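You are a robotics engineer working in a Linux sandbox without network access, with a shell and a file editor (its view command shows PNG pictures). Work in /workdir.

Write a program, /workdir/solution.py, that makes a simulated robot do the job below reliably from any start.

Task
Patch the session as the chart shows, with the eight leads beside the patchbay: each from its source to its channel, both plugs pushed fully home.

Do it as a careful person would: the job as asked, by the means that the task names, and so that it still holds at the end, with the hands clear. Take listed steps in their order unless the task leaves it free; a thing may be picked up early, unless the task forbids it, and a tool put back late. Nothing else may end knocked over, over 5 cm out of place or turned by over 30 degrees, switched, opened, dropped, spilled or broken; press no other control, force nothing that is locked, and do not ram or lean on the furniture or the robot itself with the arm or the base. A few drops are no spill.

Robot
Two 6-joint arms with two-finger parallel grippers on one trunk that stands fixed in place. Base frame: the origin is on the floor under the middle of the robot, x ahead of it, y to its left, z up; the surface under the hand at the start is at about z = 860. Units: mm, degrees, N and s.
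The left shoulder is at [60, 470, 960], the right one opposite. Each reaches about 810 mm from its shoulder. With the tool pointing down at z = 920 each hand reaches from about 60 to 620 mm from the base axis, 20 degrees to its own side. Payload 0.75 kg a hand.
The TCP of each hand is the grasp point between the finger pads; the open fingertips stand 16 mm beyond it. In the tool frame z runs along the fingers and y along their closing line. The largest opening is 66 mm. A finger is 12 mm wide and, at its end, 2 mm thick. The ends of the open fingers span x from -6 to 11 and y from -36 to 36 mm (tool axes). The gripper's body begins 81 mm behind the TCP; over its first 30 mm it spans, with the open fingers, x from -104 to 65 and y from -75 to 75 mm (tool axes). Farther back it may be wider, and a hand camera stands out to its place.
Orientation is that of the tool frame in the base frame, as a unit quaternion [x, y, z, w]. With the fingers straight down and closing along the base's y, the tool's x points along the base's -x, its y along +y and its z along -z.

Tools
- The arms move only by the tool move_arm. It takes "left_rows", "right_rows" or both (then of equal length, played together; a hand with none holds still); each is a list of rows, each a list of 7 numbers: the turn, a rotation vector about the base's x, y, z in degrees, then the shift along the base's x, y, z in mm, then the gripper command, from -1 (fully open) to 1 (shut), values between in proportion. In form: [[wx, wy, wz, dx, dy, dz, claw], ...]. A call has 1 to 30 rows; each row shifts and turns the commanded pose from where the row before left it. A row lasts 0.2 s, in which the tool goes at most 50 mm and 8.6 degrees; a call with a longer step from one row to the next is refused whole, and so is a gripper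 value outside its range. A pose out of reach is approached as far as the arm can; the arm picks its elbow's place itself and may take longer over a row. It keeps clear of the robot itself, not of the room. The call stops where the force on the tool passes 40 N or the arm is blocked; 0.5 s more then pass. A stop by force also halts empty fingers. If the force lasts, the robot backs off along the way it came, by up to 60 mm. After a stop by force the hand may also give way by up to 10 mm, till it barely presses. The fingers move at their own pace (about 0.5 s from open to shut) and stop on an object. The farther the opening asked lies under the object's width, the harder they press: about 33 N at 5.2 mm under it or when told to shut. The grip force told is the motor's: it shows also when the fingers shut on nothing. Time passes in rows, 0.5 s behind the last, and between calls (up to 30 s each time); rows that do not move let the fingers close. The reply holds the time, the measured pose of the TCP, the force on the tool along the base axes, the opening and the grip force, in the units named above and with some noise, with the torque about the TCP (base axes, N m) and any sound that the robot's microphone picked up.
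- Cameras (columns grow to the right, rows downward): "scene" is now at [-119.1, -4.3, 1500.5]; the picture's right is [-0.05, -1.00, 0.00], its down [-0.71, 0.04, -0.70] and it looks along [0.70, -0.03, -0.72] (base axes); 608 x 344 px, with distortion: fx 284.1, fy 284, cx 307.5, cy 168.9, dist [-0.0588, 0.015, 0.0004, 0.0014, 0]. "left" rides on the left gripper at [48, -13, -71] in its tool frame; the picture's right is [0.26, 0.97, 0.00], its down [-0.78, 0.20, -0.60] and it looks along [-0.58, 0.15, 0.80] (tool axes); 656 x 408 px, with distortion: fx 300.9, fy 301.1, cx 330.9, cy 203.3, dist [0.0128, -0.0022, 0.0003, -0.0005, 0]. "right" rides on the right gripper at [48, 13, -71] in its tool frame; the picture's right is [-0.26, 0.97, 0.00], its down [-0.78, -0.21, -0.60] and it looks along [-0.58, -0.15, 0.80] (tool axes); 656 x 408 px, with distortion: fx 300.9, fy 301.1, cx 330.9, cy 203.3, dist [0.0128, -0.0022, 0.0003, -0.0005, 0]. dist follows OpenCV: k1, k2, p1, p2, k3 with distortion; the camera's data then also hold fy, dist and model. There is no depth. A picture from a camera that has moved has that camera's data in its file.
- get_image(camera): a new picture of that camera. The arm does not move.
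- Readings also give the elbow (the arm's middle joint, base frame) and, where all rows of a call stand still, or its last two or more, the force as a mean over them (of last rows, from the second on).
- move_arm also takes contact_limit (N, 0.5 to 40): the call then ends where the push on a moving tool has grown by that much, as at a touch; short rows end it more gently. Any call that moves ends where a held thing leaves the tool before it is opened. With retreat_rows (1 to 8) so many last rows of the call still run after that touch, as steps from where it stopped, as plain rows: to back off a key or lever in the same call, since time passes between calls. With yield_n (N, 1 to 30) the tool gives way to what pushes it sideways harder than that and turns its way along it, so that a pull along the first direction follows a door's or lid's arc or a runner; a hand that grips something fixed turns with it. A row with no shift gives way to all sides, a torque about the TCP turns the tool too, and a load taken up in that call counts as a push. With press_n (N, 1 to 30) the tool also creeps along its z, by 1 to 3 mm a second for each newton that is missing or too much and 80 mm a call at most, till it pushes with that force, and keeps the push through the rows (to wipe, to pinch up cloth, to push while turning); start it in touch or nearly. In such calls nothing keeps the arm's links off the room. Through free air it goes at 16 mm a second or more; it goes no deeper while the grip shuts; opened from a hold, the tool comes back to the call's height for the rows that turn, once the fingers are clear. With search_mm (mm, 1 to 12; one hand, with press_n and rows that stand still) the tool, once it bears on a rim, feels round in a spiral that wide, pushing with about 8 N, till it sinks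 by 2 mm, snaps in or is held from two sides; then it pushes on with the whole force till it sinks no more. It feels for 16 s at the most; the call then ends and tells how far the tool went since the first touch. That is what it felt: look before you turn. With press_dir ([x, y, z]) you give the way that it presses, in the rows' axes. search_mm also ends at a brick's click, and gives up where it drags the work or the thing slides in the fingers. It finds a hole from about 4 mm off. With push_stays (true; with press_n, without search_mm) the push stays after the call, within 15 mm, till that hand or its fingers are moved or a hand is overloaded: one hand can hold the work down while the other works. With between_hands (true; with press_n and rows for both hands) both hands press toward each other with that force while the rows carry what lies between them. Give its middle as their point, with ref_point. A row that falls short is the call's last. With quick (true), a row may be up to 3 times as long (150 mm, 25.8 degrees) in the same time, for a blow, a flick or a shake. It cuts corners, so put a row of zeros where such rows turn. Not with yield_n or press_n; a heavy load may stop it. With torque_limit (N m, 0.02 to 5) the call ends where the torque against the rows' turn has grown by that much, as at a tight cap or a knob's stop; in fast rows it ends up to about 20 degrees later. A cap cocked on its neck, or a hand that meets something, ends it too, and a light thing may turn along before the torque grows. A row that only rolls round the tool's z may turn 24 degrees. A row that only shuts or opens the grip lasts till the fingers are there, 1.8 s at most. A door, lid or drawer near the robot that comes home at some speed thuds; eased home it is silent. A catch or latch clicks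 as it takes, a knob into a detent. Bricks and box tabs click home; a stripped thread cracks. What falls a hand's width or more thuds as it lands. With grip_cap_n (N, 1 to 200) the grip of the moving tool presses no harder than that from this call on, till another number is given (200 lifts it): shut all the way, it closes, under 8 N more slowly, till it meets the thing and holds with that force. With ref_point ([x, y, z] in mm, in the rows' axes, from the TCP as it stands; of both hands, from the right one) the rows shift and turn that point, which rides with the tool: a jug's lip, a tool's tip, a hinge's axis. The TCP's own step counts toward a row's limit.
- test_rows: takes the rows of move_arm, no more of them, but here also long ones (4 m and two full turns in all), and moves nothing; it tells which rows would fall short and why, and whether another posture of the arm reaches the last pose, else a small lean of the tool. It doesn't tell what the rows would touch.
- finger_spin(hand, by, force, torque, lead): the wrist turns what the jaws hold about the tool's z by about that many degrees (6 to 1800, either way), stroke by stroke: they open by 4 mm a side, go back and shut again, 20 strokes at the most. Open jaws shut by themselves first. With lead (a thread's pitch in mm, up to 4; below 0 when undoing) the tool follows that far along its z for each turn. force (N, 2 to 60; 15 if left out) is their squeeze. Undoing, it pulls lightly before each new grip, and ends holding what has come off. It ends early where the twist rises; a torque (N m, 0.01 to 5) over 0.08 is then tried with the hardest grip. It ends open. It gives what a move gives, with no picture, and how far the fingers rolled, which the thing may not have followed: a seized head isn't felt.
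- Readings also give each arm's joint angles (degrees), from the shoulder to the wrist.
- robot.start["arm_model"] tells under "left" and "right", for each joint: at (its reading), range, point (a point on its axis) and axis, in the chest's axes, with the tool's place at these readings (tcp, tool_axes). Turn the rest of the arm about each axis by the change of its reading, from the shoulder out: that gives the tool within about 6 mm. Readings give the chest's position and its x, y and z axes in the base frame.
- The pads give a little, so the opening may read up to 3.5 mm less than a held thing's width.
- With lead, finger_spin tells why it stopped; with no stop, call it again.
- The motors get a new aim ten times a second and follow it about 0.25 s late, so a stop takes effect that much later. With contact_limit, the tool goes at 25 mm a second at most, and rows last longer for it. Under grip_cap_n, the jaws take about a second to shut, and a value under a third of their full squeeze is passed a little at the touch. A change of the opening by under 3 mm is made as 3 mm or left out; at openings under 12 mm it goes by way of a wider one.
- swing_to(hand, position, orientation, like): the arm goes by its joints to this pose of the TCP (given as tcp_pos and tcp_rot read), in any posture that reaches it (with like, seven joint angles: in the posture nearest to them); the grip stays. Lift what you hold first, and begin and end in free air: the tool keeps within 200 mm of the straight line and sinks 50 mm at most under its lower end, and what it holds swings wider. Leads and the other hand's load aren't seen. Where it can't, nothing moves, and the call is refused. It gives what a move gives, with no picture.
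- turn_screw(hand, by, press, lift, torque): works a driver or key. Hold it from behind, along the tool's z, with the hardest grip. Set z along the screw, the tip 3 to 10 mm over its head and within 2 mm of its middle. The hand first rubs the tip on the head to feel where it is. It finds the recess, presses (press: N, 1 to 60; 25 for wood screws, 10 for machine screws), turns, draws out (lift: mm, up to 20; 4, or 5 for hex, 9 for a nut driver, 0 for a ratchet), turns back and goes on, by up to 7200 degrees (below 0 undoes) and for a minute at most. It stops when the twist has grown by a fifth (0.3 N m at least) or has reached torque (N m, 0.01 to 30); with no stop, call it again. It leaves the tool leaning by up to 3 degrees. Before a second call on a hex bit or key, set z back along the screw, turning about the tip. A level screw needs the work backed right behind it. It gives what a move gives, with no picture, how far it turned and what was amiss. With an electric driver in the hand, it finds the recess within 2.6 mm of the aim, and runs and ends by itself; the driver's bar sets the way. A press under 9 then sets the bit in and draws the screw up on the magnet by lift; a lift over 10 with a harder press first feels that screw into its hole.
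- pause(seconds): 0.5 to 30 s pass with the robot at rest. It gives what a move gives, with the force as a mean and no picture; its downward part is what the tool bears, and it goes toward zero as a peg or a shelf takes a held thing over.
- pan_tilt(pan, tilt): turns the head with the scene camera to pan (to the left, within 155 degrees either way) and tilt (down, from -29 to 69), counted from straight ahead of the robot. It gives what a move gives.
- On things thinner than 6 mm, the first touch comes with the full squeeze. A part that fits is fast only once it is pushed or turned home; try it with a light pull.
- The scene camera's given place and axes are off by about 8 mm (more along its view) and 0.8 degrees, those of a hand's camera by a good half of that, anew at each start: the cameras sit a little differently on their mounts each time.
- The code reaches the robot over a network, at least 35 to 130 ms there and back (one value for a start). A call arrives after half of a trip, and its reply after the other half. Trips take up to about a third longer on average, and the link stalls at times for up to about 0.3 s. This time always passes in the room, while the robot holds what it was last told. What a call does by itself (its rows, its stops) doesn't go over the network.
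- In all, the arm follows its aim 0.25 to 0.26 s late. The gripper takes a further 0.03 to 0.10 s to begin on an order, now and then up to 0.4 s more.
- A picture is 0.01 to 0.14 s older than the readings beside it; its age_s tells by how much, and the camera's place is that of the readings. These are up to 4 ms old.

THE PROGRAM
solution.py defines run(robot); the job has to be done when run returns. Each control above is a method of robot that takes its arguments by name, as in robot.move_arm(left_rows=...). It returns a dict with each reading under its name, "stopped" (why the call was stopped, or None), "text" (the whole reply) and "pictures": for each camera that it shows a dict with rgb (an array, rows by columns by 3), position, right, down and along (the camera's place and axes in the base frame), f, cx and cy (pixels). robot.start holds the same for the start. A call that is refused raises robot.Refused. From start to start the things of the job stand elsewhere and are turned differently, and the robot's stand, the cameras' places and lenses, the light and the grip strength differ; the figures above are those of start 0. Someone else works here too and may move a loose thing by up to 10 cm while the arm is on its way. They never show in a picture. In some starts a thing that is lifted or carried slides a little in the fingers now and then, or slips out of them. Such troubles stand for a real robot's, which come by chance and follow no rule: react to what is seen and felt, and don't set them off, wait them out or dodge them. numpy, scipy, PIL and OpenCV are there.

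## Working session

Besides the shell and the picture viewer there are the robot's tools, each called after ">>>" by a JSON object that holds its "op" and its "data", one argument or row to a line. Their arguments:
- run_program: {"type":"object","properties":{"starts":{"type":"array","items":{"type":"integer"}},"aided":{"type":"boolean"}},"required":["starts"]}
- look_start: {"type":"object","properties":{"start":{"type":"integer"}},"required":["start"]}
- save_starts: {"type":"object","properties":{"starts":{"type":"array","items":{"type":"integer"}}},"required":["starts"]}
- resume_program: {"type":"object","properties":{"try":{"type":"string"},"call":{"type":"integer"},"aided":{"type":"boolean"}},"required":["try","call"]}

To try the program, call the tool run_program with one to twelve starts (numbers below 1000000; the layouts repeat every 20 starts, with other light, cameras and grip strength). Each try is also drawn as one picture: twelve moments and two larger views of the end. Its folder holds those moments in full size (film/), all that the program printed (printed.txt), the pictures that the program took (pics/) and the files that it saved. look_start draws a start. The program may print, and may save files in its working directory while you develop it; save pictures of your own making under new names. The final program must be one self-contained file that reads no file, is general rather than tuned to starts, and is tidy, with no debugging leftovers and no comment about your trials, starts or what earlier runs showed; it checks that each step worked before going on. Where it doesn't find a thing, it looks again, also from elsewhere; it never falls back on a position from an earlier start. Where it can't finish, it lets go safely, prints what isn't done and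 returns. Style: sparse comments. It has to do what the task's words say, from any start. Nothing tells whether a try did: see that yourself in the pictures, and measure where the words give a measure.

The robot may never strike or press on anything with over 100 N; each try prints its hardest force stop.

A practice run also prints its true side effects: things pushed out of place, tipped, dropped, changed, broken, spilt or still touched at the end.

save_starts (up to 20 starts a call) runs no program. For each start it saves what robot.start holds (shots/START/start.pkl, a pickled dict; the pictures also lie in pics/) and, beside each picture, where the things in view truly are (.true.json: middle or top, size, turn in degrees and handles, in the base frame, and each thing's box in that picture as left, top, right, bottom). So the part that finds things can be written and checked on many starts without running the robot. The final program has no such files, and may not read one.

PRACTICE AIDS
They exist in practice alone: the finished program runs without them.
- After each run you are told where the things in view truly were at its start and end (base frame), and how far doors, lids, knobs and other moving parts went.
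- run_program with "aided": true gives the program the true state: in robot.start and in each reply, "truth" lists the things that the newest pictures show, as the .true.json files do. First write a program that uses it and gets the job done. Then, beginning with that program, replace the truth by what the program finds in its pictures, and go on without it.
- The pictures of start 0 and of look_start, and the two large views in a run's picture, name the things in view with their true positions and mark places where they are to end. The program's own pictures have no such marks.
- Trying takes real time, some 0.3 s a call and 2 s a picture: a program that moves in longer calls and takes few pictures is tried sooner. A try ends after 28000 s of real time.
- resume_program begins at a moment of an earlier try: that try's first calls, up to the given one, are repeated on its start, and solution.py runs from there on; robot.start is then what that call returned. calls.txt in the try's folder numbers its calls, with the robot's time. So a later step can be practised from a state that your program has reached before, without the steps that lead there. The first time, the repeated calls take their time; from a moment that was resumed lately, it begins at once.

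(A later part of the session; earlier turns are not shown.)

View /workdir/v/m0.png

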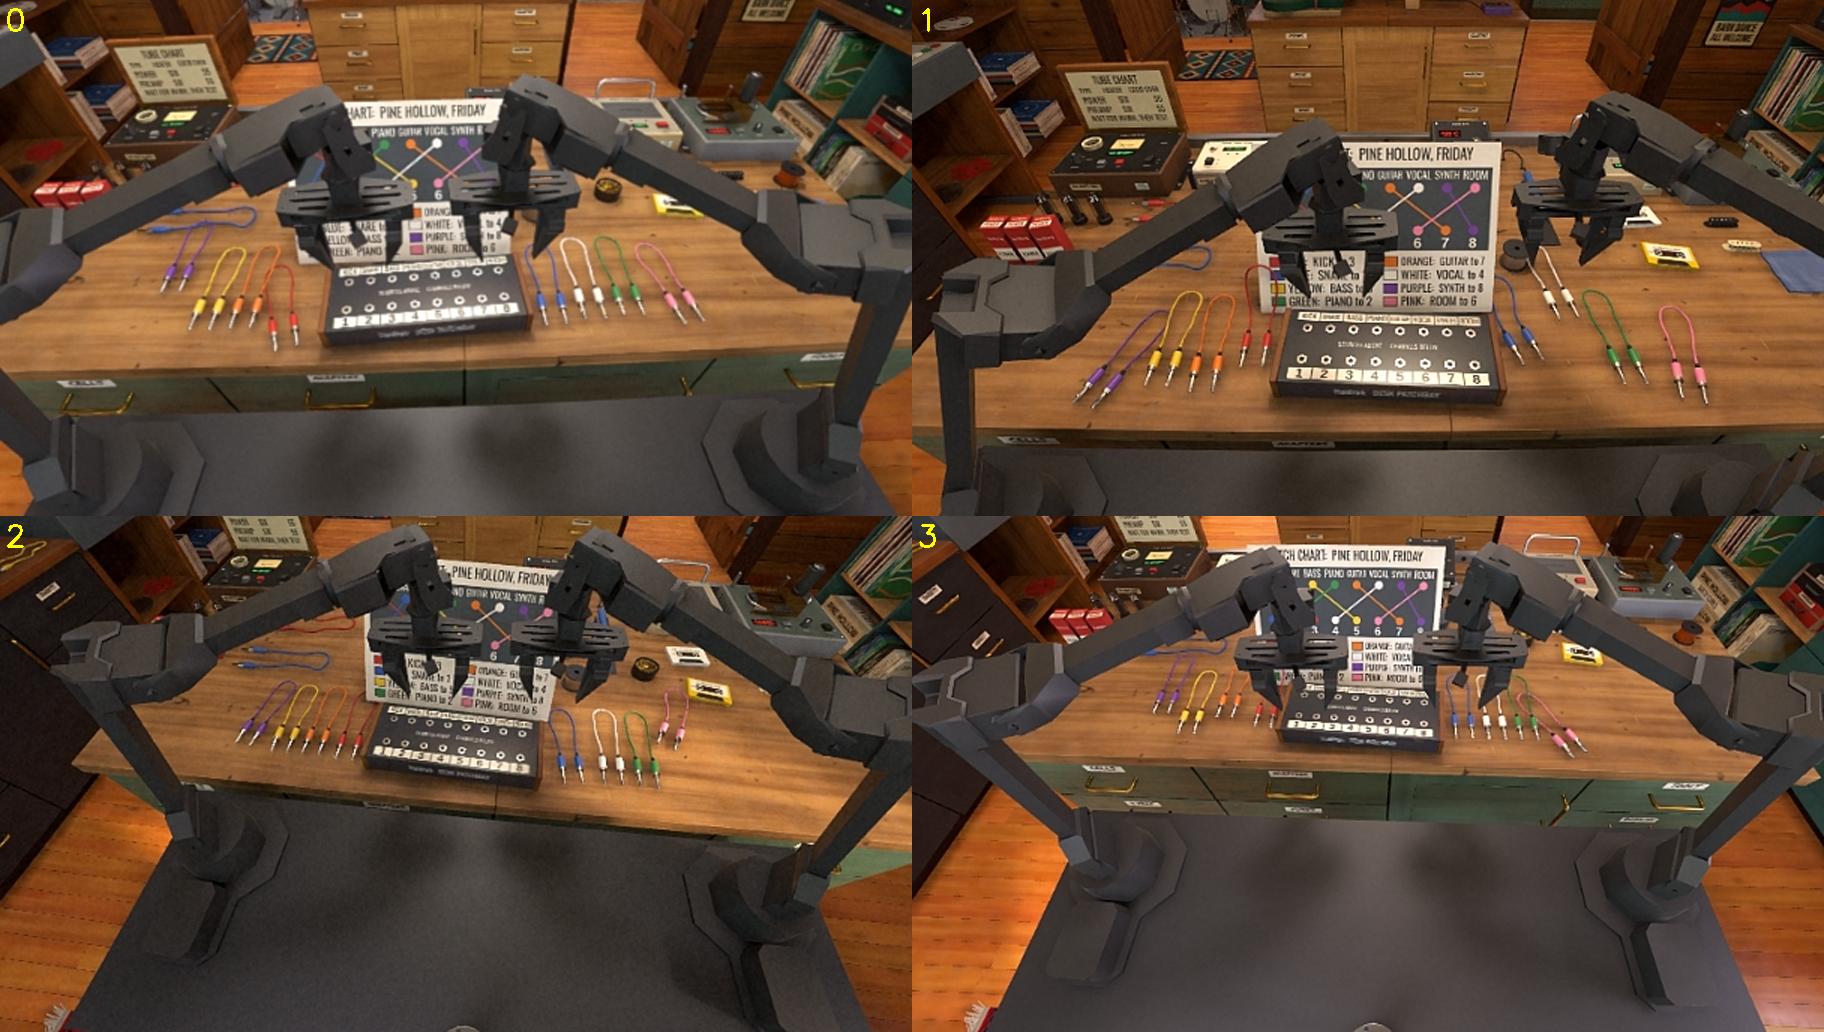

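View /workdir/v/m1.png

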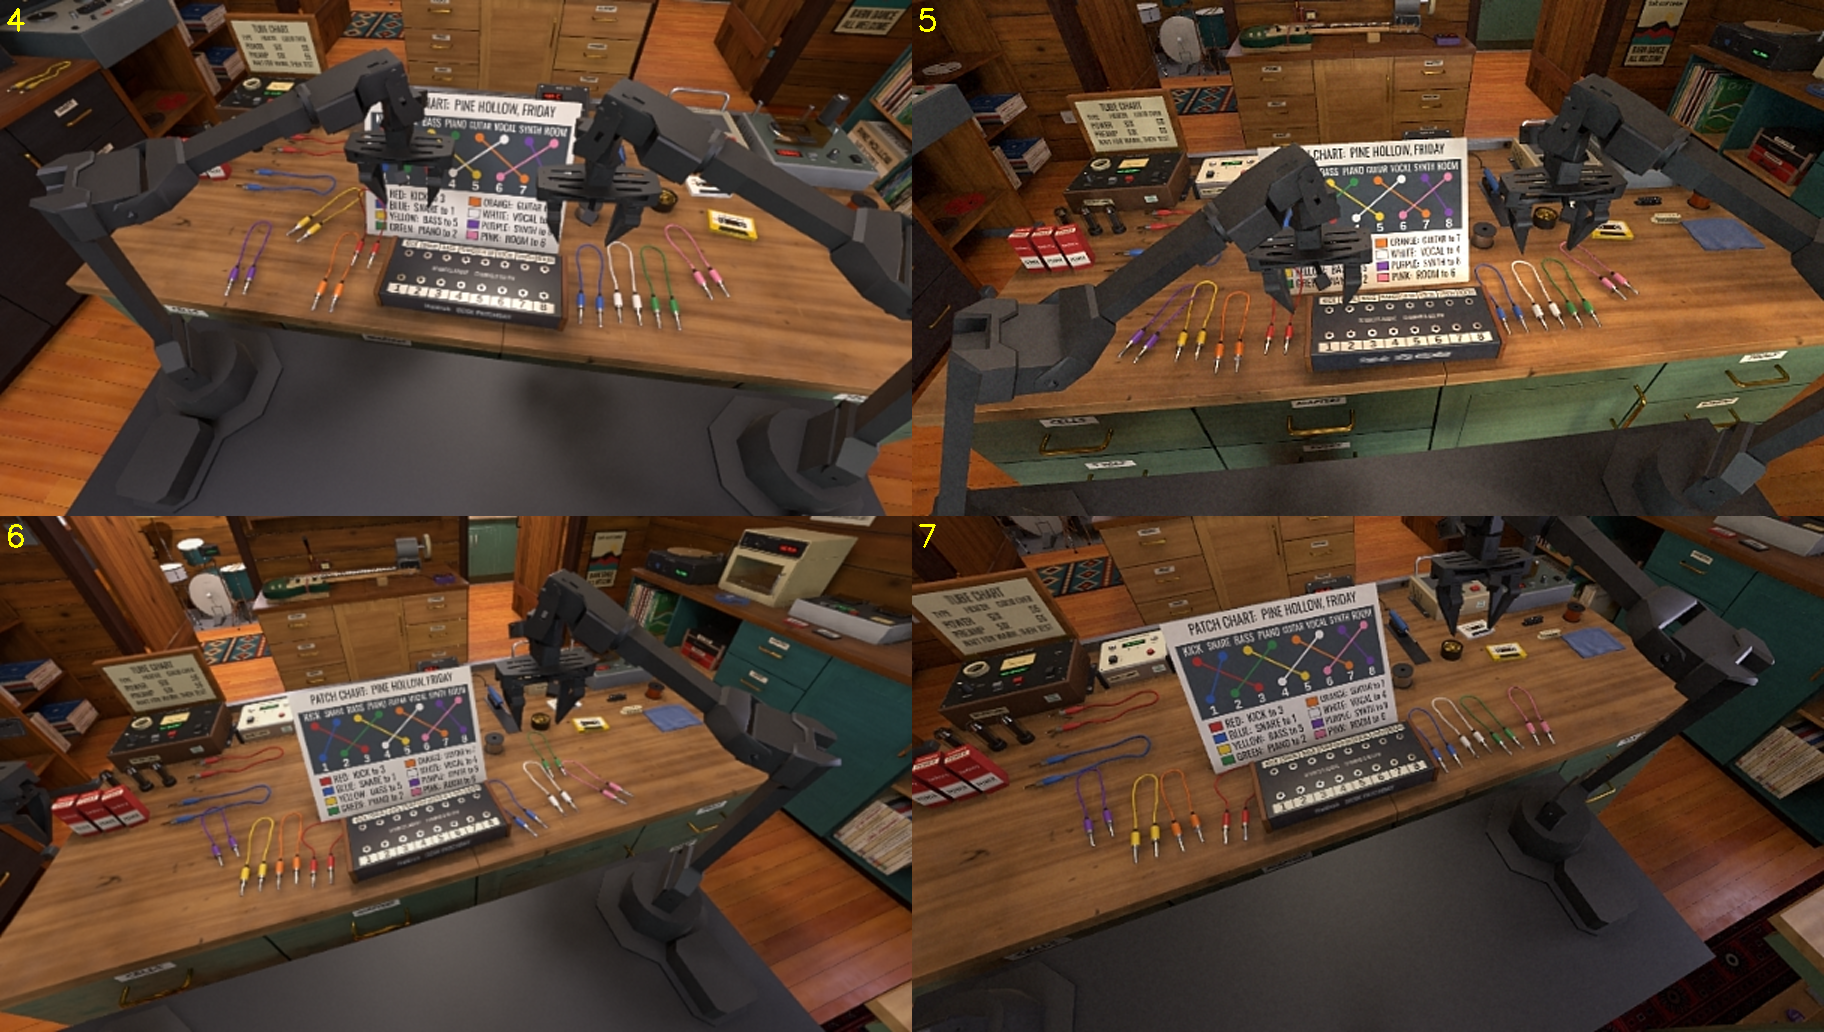

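View /workdir/v/m2.png

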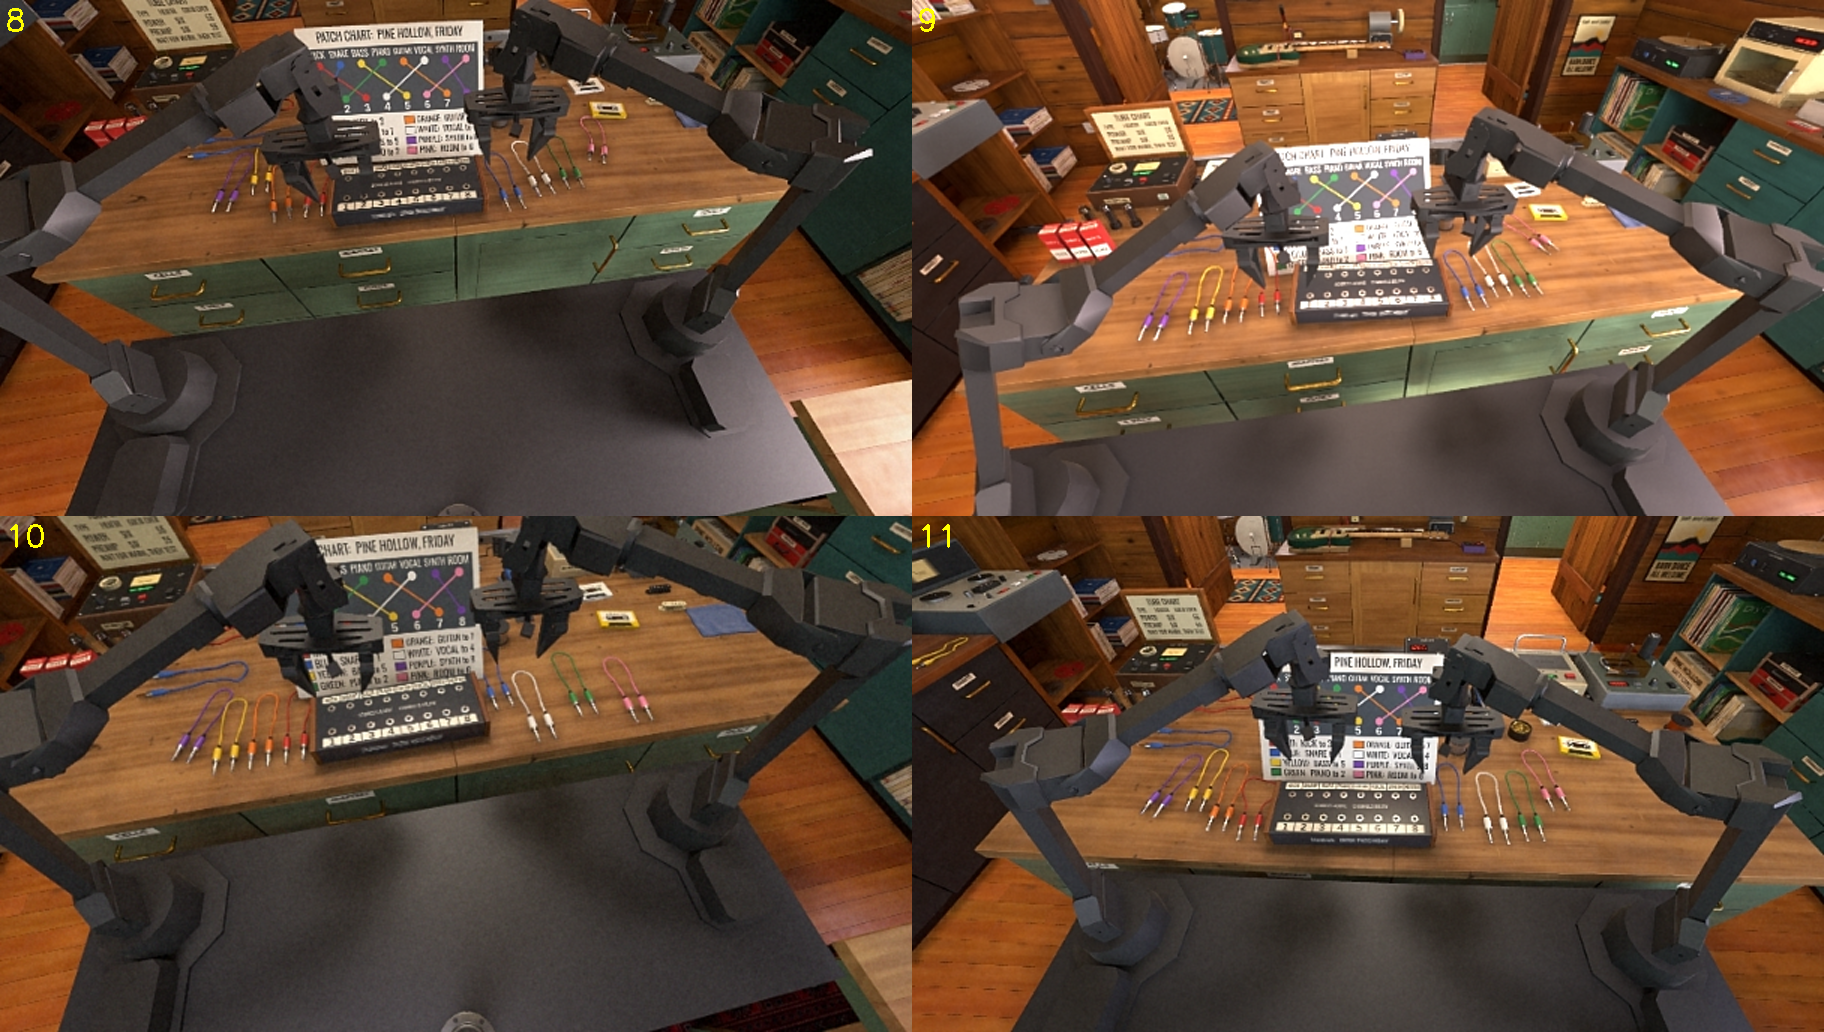

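View /workdir/v/m3.png

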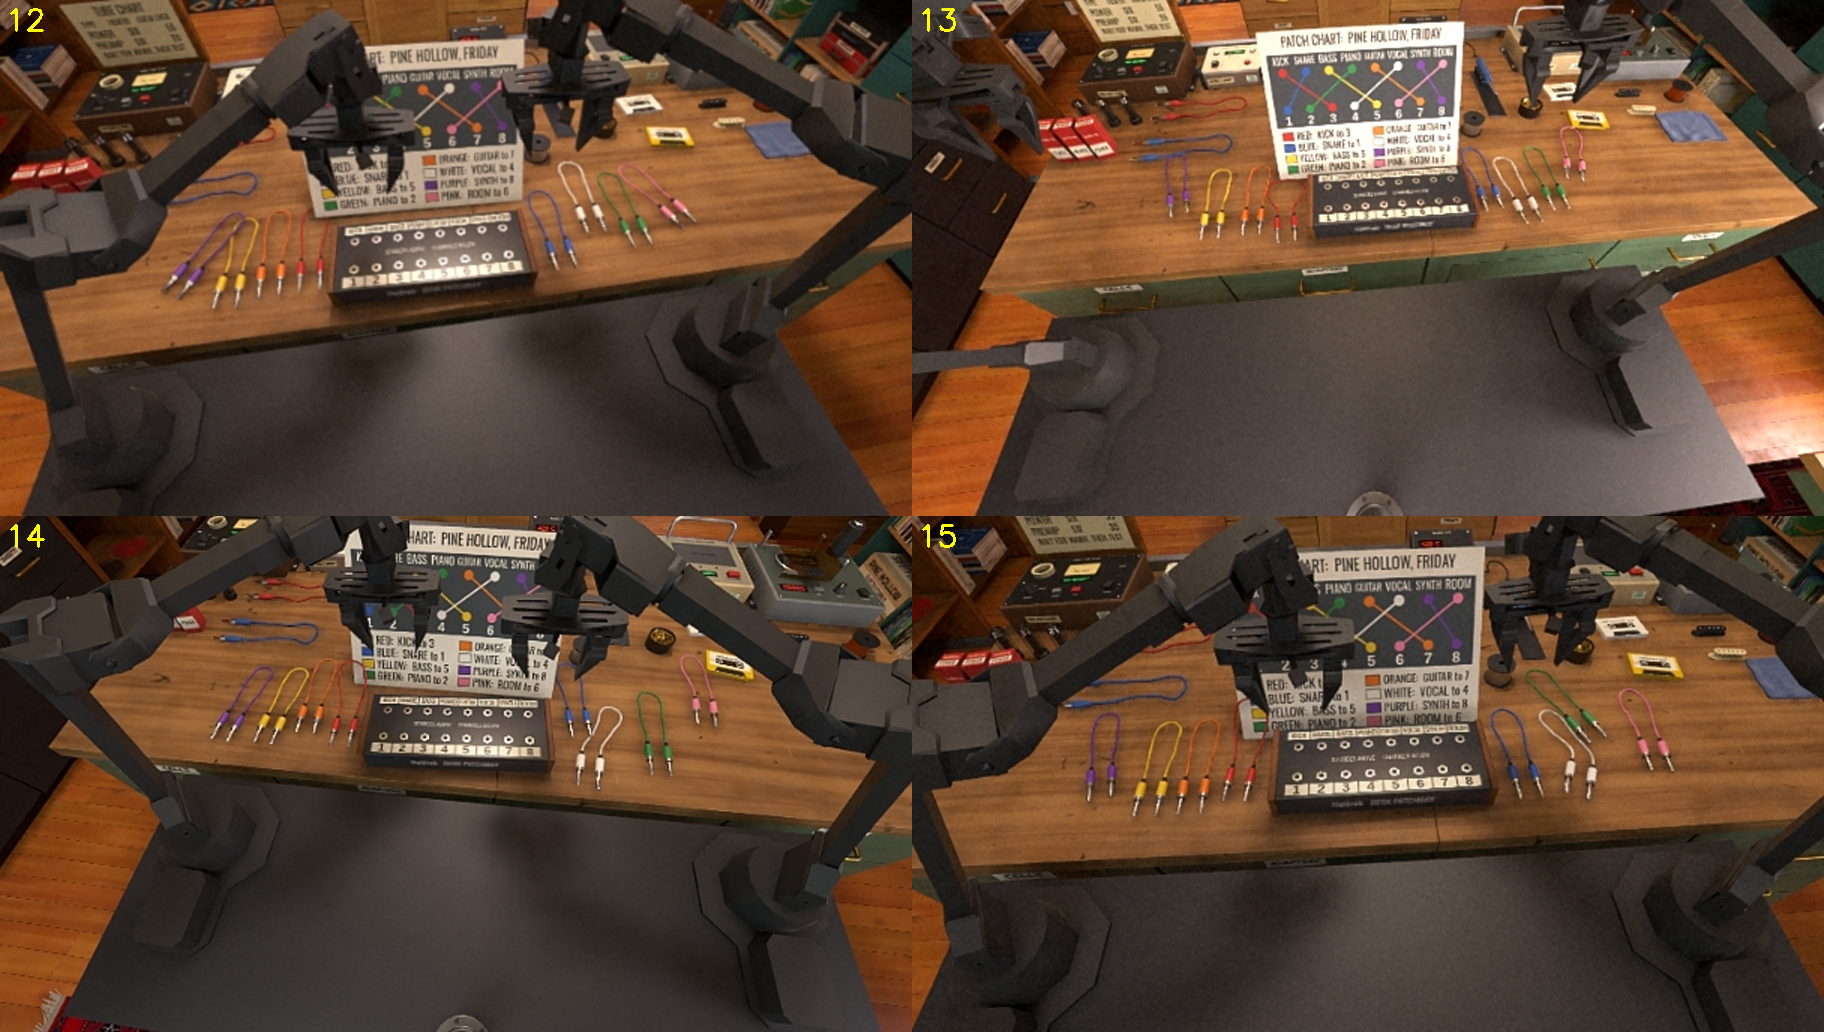

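View /workdir/v/m4.png

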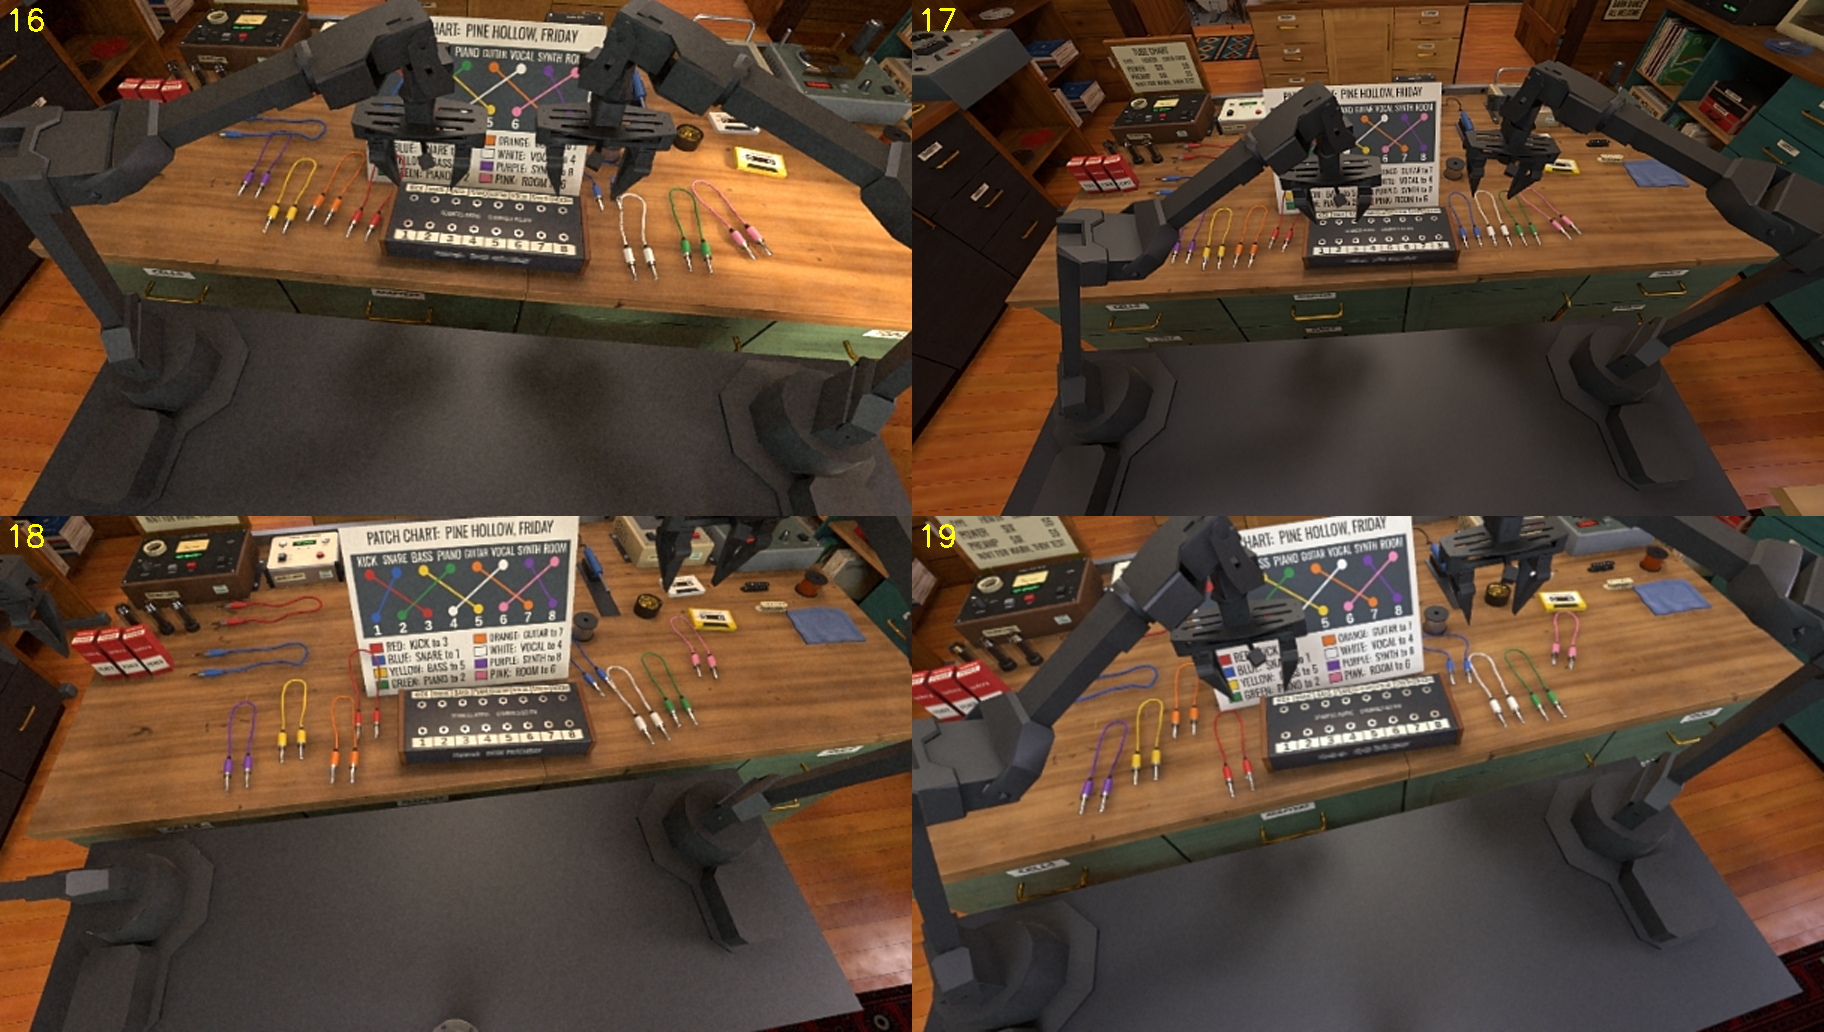

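```bash
cd /workdir; cat > tr.py <<'E'
import json,glob
names=set()
for s in range(20):
    seen={}
    for c in ['scene','left','right']:
        for t in json.load(open(f'shots/{s}/pics/000_{c}.true.json'))['things']:
            names.add(t['name'])
            seen[(t['name'],tuple(t['centre']))]=t
    out=[]
    for (n,c),t in sorted(seen.items(), key=lambda kv:-kv[0][1][1]):
        if 'plug' in n: out.append(f"{n[:3]}({c[0]:.0f},{c[1]:.0f},{c[2]:.0f},{t['yaw']-90:.0f})")
        elif 'lead' not in n: out.append(str(t))
    print(s,' '.join(out))
print(names)
E
python3 tr.py
```

```text
0 yel(351,462,866,0) yel(351,426,866,0) ora(351,390,866,0) ora(351,354,866,0) red(302,308,866,20) red(313,274,866,19) blu(339,-163,866,1) blu(340,-199,866,1) gre(351,-306,866,0) gre(351,-342,866,0)
1 yel(301,362,866,-1) yel(301,326,866,0) ora(290,288,866,3) ora(292,252,866,3) red(338,214,866,0) red(339,178,866,0) blu(338,-242,866,15) blu(347,-277,866,15) gre(301,-406,866,0) gre(301,-442,866,0)
2 yel(306,464,866,1) yel(306,428,866,1) ora(307,394,866,0) ora(307,358,866,0) red(301,318,866,0) red(301,282,866,0) blu(293,-150,866,5) blu(296,-186,866,5) gre(301,-306,866,0) gre(301,-342,866,0)
3 yel(394,462,866,2) yel(395,426,866,2) ora(446,383,866,-1) ora(445,347,866,-1) red(415,288,866,0) red(415,252,866,0) blu(401,-162,866,0) blu(401,-198,866,0) gre(401,-306,866,0) gre(401,-342,866,0)
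4 yel(418,462,866,-28) yel(401,430,866,-28) ora(247,346,866,0) ora(247,310,866,0) red(361,304,866,-1) red(360,268,866,-1) blu(290,-161,866,-4) blu(288,-197,866,-4) gre(300,-305,866,1) gre(300,-341,866,1)
5 yel(401,312,866,0) yel(401,276,866,0) ora(367,236,866,2) ora(368,200,866,2) red(402,147,866,-5) red(399,111,866,-5) blu(401,-308,866,3) blu(403,-344,866,3) gre(401,-456,866,0) gre(401,-492,866,0)
6 yel(356,312,866,-1) yel(355,276,866,-1) ora(351,240,866,0) ora(351,204,866,0) red(333,169,866,-2) red(332,133,866,-2) blu(309,-304,866,23) blu(323,-337,866,23) gre(468,-446,866,-6) gre(464,-482,866,-6)
7 yel(301,262,866,0) yel(301,226,866,0) ora(294,184,866,10) ora(300,149,866,10) red(281,98,866,-11) red(274,62,866,-11) blu(278,-355,866,-2) blu(277,-391,866,-2) gre(270,-506,866,3) gre(272,-542,866,3)
8 yel(543,411,866,6) yel(547,376,867,5) ora(445,345,866,12) ora(452,310,866,12) red(451,268,866,0) red(451,232,866,0) blu(403,-195,866,6) blu(407,-230,866,6) gre(451,-356,866,0) gre(451,-392,866,0)
9 yel(401,312,866,0) yel(401,276,866,0) ora(418,238,866,-2) ora(416,202,866,-2) red(424,160,866,4) red(427,124,866,4) blu(374,-313,866,1) blu(375,-349,866,1) gre(390,-456,866,3) gre(391,-492,866,3)
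10 yel(351,412,866,0) yel(351,376,866,0) ora(351,340,866,0) ora(351,304,866,0) red(351,268,866,0) red(351,232,866,0) blu(403,-180,866,3) blu(406,-215,866,5) gre(351,-356,866,0) gre(351,-392,866,0)
11 yel(352,461,866,0) yel(352,425,866,0) ora(301,390,866,0) ora(301,354,866,0) red(280,316,866,4) red(283,280,866,4) blu(325,-135,866,-1) blu(324,-171,866,-1) gre(301,-306,866,0) gre(301,-342,866,0)
12 yel(291,363,866,-9) yel(289,327,866,-1) ora(301,290,866,0) ora(301,254,866,0) red(301,218,866,0) red(301,182,866,0) blu(273,-245,866,0) blu(273,-281,866,0) gre(301,-406,866,0) gre(301,-442,866,0)
13 yel(351,312,866,0) yel(351,276,866,0) ora(353,224,866,-2) ora(351,188,866,-2) red(323,151,866,3) red(324,115,866,3) blu(363,-305,866,2) blu(364,-341,866,2) gre(351,-456,866,0) gre(351,-492,866,0)
14 yel(284,462,866,-3) yel(282,426,866,-3) ora(314,388,866,3) ora(316,352,866,3) red(290,309,866,3) red(291,273,866,3) blu(358,-156,866,7) blu(362,-192,867,8) gre(291,-306,866,-1) gre(291,-342,866,-1)
15 yel(301,362,866,0) yel(301,326,866,0) ora(301,290,866,0) ora(301,254,866,0) red(322,216,866,-6) red(318,181,866,-6) blu(295,-262,866,1) blu(295,-298,866,0) gre(401,-404,866,20) gre(414,-438,866,20)
16 yel(351,412,866,0) yel(351,376,866,0) ora(386,335,866,-9) ora(380,300,866,-9) red(356,252,866,-10) red(350,216,866,-10) blu(466,-208,866,7) blu(470,-244,866,7) gre(344,-356,866,-2) gre(343,-392,866,-2)
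17 yel(382,362,866,3) yel(384,326,866,3) ora(386,286,866,-4) ora(384,250,866,-4) red(431,206,866,-13) red(423,171,866,-13) blu(401,-262,866,0) blu(401,-298,866,0) gre(400,-408,866,1) gre(400,-444,866,0)
18 yel(316,262,866,3) yel(318,227,866,3) ora(260,164,866,-5) ora(256,128,866,-5) red(347,119,866,-2) red(346,83,866,-2) blu(391,-368,866,20) blu(402,-398,866,18) gre(301,-506,866,0) gre(301,-542,866,0)
19 yel(370,310,866,0) yel(370,274,866,0) ora(458,239,866,-2) ora(457,203,866,-2) red(300,144,866,6) red(304,109,866,6) blu(450,-323,866,-14) blu(441,-358,866,-14) gre(315,-457,866,-1) gre(314,-493,866,-1)
{'green patch plug', 'yellow patch lead', 'red patch plug', 'blue patch plug', 'blue patch lead', 'yellow patch plug', 'green patch lead', 'orange patch lead', 'white patch lead', 'orange patch plug', 'red patch lead'}
```

```bash
cd /workdir; cat > solution.py <<'E'
import time, pickle, os
import numpy as np
from scipy.spatial.transform import Rotation as Rot

LOG=[]
def keep(tag,r):
    LOG.append((tag,r))
    return r
def pose(r,h):
    return np.array(r[h+'_tcp_pos']), Rot.from_quat(r[h+'_tcp_rot'])
DOWN=Rot.from_quat([0,1,0,0])
def ori(yaw=0,pitch=0):
    return Rot.from_euler('z',yaw,degrees=True)*Rot.from_euler('y',pitch,degrees=True)*DOWN
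def run(robot):
    print(os.getcwd(), os.listdir('.'))
    print([a for a in dir(robot) if not a.startswith('__')])
    st={'r':robot.start}
    cmd={h:pose(robot.start,h) for h in ('left','right')}
    def go(h,p,R,g=-1):
        p0,R0=cmd[h]
        d=np.array(p,float)-p0; w=(R*R0.inv()).as_rotvec(degrees=True)
        n=int(max(np.linalg.norm(d)/30,np.linalg.norm(w)/6))+1
        t=time.time()
        r=robot.move_arm(**{h+'_rows':[[*(w/n),*(d/n),g]]*n+[[0,0,0,0,0,0,g]]*2})
        cmd[h]=(np.array(p,float),R)
        q,Q=pose(r,h)
        print(h,'err',(q-p).round(1),(Q*R.inv()).as_rotvec(degrees=True).round(2),'F',r[h+'_contact_force'],'t',round(time.time()-t,2),r['clock'],r['stopped'],list(r['pictures']))
        st['r']=r
        return r
    def img(c,tag):
        t=time.time()
        r=keep(tag,robot.get_image(camera=c)); print('img',c,round(time.time()-t,2),r.get('clock'))
        return r
    r=go('right',[300,-450,1150],ori())
    print(r['text'])
    go('left',[300,450,1150],ori())
    r=img('scene','s0'); print(r['text']); print(r.keys())
    for p,y,pt in [([330,30,1050],0,25),([330,30,1000],0,15),([280,100,1000],0,0),([280,-50,1000],0,0),([300,30,980],0,-20),([330,200,1000],-45,0),([350,330,980],0,20),([350,330,940],0,20)]:
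        go('left',p,ori(y,pt))
        img('left','l')
    go('left',[350,330,1050],ori(0,0),1)
    img('left','shut')
    go('left',[350,330,1050],ori(0,0),-1+2*(66-14)/66)
    img('left','14')
    go('left',[300,250,1050],ori(0,0),-1)
    go('right',[300,0,1100],ori(90,-50),-1)
    img('right','see')
    img('scene','s1')
    go('left',[300,250,1050],ori(80,0),-1)
    img('right','see')
    img('scene','s1')
    pickle.dump(LOG,open('log.pkl','wb'))
E
```

```text
(no output)
```

>>> {"op": "run_program", "data": {
  "starts": [0],
  "aided": true
}}

```text
start 0: the program ran to its end; ended at 38 s after 30 calls; force stops 0; side effects: none; picture: runs/003_start0/film.png
truly, at the start (base frame, mm): red patch lead middle [408.0, 325.0, 863.0]; red patch plug middle [302.0, 308.0, 866.0], turned 110.0 degrees; red patch plug middle [313.0, 274.0, 866.0], turned 109.0 degrees; blue patch lead middle [445.0, -180.0, 863.0]; blue patch plug middle [339.0, -163.0, 866.0], turned 91.0 degrees; blue patch plug middle [340.0, -199.0, 866.0], turned 91.0 degrees; yellow patch lead middle [457.0, 444.0, 863.0]; yellow patch plug middle [351.0, 462.0, 866.0], turned 90.0 degrees; yellow patch plug middle [351.0, 426.0, 866.0], turned 90.0 degrees; green patch lead middle [457.0, -324.0, 863.0]; green patch plug middle [351.0, -306.0, 866.0], turned 90.0 degrees; green patch plug middle [351.0, -342.0, 866.0], turned 90.0 degrees; orange patch lead middle [457.0, 372.0, 865.0]; orange patch plug middle [351.0, 390.0, 866.0], turned 90.0 degrees; orange patch plug middle [351.0, 354.0, 866.0], turned 90.0 degrees; white patch lead middle [455.0, -253.0, 863.0]
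truly, at the end (base frame, mm): red patch lead middle [408.0, 325.0, 863.0]; red patch plug middle [302.0, 308.0, 866.0], turned 110.0 degrees; red patch plug middle [313.0, 274.0, 866.0], turned 109.0 degrees; blue patch lead middle [445.0, -180.0, 863.0]; blue patch plug middle [339.0, -163.0, 866.0], turned 91.0 degrees; blue patch plug middle [340.0, -199.0, 866.0], turned 91.0 degrees; yellow patch lead middle [457.0, 444.0, 863.0]; yellow patch plug middle [351.0, 462.0, 866.0], turned 90.0 degrees; yellow patch plug middle [351.0, 426.0, 866.0], turned 90.0 degrees; green patch lead middle [457.0, -324.0, 863.0]; green patch plug middle [351.0, -306.0, 866.0], turned 90.0 degrees; green patch plug middle [351.0, -342.0, 866.0], turned 90.0 degrees; orange patch lead middle [457.0, 372.0, 865.0]; orange patch plug middle [351.0, 390.0, 866.0], turned 90.0 degrees; orange patch plug middle [351.0, 354.0, 866.0], turned 90.0 degrees; white patch lead middle [455.0, -253.0, 863.0]
ight err [0.2 1.4 0.8] [1.03 1.26 0.  ] F [-0.6, 0.7, -5.3] t 8.38 3.6 None []
clock: 3.6
left_tcp_pos: [265.9, 116.4, 1088.9]
left_tcp_rot: [0.002, 1.0, 0.01, -0.005]
left_contact_force: [-2.7, 2.3, -2.4]
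left_mean force: [-1.85, 3.35, -2.01]
left_torque: [-0.07, -0.12, 0.03]
left_finger_gap: 65.9
left_grip_force: 0.3
left_joint angles: [59.8, 11.3, 0.0, 69.9, 0.0, 100.1, 59.5]
left_elbow: [119.0, 369.0, 1243.2]
right_tcp_pos: [300.2, -448.6, 1150.8]
right_tcp_rot: [0.0, 1.0, 0.009, -0.011]
right_contact_force: [-0.6, 0.7, -5.3]
right_mean force: [-0.18, 1.04, -5.23]
right_torque: [-0.07, -0.09, -0.16]
right_finger_gap: 65.9
right_grip_force: 0.0
right_joint angles: [4.2, -19.1, 0.0, 92.1, 1.2, 108.1, 4.5]
right_elbow: [18.1, -473.0, 1263.0]
right joints allow a turn about the tool's z of: [170.0, -180.0]
chest position: [-0.0, -0.0, 959.8]
chest axes: [[1.0, 0.0, 0.0], [0.0, 1.0, 0.0], [0.0, 0.0, 1.0]]
head pan, tilt: [-2.8, 45.7]
left err [0.2 0.  1.2] [-0.92  1.15 -0.11] F [-0.3, -1.7, -5.2] t 7.68 6.9 None []
img scene 1.69 None
taken
dict_keys(['stopped', 'text', 'taken', 'truth', 'pictures'])
left err [-2.  30.7  4.9] [-0.26 -1.68  0.41] F [-9.8, 11.9, -4.6] t 8.21 10.6 None []
img left 1.19 None
left err [-2.7 29.9 -5.6] [ 0.35 -0.86  0.88] F [6.4, -9.1, 0.3] t 3.69 12.0 None []
img left 1.18 None
left err [-2.6 29.1  1.4] [ 0.11 -1.15 -0.23] F [6.9, -9.1, 1.7] t 3.92 13.6 None []
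img left 1.14 None
left err [-2.1 31.4  1.9] [-0.11 -1.6  -0.23] F [-7.2, 17.7, -5.8] t 5.22 15.8 None []
img left 1.2 None
left err [-2.3 30.5 -2.2] [ 0.53 -1.32 -0.37] F [6.2, -11.5, 0.0] t 4.18 17.7 None []
img left 1.97 None
left err [-4.8 27.4  3.3] [-1.78  0.49  0.18] F [6.5, -8.0, 1.9] t 6.41 20.5 None []
img left 1.23 None
left err [-5.6 28.1  9.9] [-1.1  -1.7  -0.27] F [-2.1, 0.0, 1.1] t 6.05 23.3 None []
img left 1.67 None
left err [-5.1 27.7 11.3] [-1.   -1.94  0.29] F [0.6, -1.2, 3.9] t 3.28 24.8 None []
img left 1.14 None
left err [-5.9 29.8  1.5] [-0.8  -0.34  0.  ] F [0.2, 1.0, -5.3] t 3.7 26.6 None []
img left 1.19 None
left err [-5.7 29.8  1.9] [-0.8  -0.46  0.  ] F [-0.1, 1.4, -4.7] t 2.92 28.0 None []
img left 1.17 None
left err [-5.  29.5  6.5] [-0.69 -1.26 -0.11] F [3.0, 0.5, 0.3] t 3.89 29.8 None []
right err [ 0.9 -3.1 -2.9] [-0.86  1.68  0.61] F [-6.2, -9.2, -2.5] t 10.11 34.2 None []
img right 1.99 None
img scene 0.97 None
left err [-5.4 32.   6.8] [ 2.53 -0.87 -0.07] F [-4.2, 4.1, -3.0] t 9.03 38.1 None []
img right 1.28 None
img scene 0.99 None
```

```bash
cd /workdir; ls runs/003_start0 runs/003_start0/*/; cat runs/003_start0/calls.txt | cut -c1-250; head -5 runs/003_start0/printed.txt
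```

```text
runs/003_start0:
calls.txt
film
film.png
log.pkl
pics
printed.txt
solution.py

runs/003_start0/film/:
00_0s.png
01_7s.png
02_7s.png
03_7s.png
04_12s.png
05_18s.png
06_23s.png
07_30s.png
08_34s.png
09_34s.png
10_38s.png
11_38s.png

runs/003_start0/pics/:
000_left.json
000_left.png
000_right.json
000_right.png
000_scene.json
000_scene.png
004_scene.json
004_scene.png
006_left.json
006_left.png
008_left.json
008_left.png
011_left.json
011_left.png
013_left.json
013_left.png
016_left.json
016_left.png
018_left.json
018_left.png
021_left.json
021_left.png
023_left.json
023_left.png
025_left.json
025_left.png
027_left.json
027_left.png
031_right.json
031_right.png
032_scene.json
032_scene.png
034_right.json
034_right.png
035_scene.json
035_scene.png
1 3.6 s move_arm
2 6.9 s move_arm
3 7.0 s get_image
4 10.6 s move_arm
5 10.6 s get_image
6 12.0 s move_arm
7 12.0 s get_image
8 13.6 s move_arm
9 13.7 s get_image
10 15.8 s move_arm
11 15.9 s get_image
12 17.7 s move_arm
13 17.7 s get_image
14 20.5 s move_arm
15 20.6 s get_image
16 23.3 s move_arm
17 23.4 s get_image
18 24.8 s move_arm
19 24.8 s get_image
20 26.6 s move_arm
21 26.6 s get_image
22 28.0 s move_arm
23 28.1 s get_image
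24 29.8 s move_arm
25 34.2 s move_arm
26 34.3 s get_image
27 34.3 s get_image
28 38.1 s move_arm
29 38.2 s get_image
30 38.2 s get_image
/workdir/runs/003_start0 ['.link', 'solution.py', 'printed.txt', 'pics']
['Refused', '_answer', '_n', 'start']
right err [0.2 1.4 0.8] [1.03 1.26 0.  ] F [-0.6, 0.7, -5.3] t 8.38 3.6 None []
clock: 3.6
left_tcp_pos: [265.9, 116.4, 1088.9]
```

View /workdir/runs/003_start0/film.png

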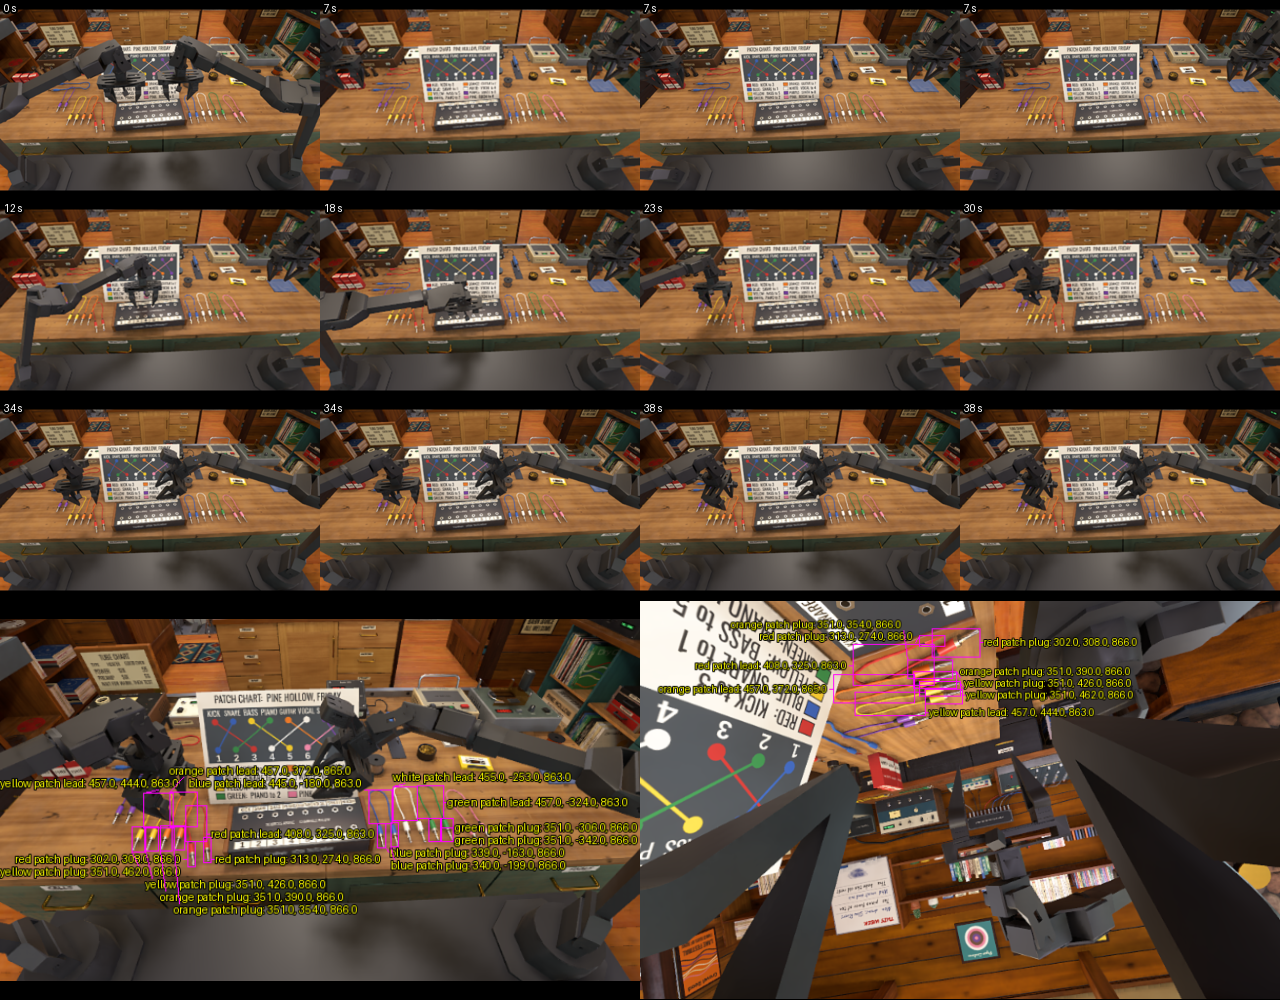

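```bash
cd /workdir; cat > mg.py <<'E'
import sys, cv2, numpy as np
# usage: mg.py out cols scale files...
out,cols,sc=sys.argv[1],int(sys.argv[2]),float(sys.argv[3])
ims=[]
for f in sys.argv[4:]:
    im=cv2.imread(f)
    c=np.zeros((408,656,3),np.uint8); 
    if im.shape[0]>408 or im.shape[1]>656:
        k=min(408/im.shape[0],656/im.shape[1]); im=cv2.resize(im,None,fx=k,fy=k,interpolation=cv2.INTER_AREA)
    c[:im.shape[0],:im.shape[1]]=im[:408,:656]
    c=cv2.resize(c,None,fx=sc,fy=sc,interpolation=cv2.INTER_CUBIC if sc>1 else cv2.INTER_AREA)
    cv2.putText(c,f.split('/')[-1][:-4],(5,c.shape[0]-8),0,0.55,(0,255,255),2)
    ims.append(c)
while len(ims)%cols: ims.append(np.zeros_like(ims[0]))
cv2.imwrite(out,np.vstack([np.hstack(ims[i:i+cols]) for i in range(0,len(ims),cols)]))
E
python3 mg.py v/a.png 3 1 runs/003_start0/pics/0{06,08,11,13,16,18,21,23,25,27}_left.png runs/003_start0/pics/03{1,4}_right.png
```

```text
(no output)
```

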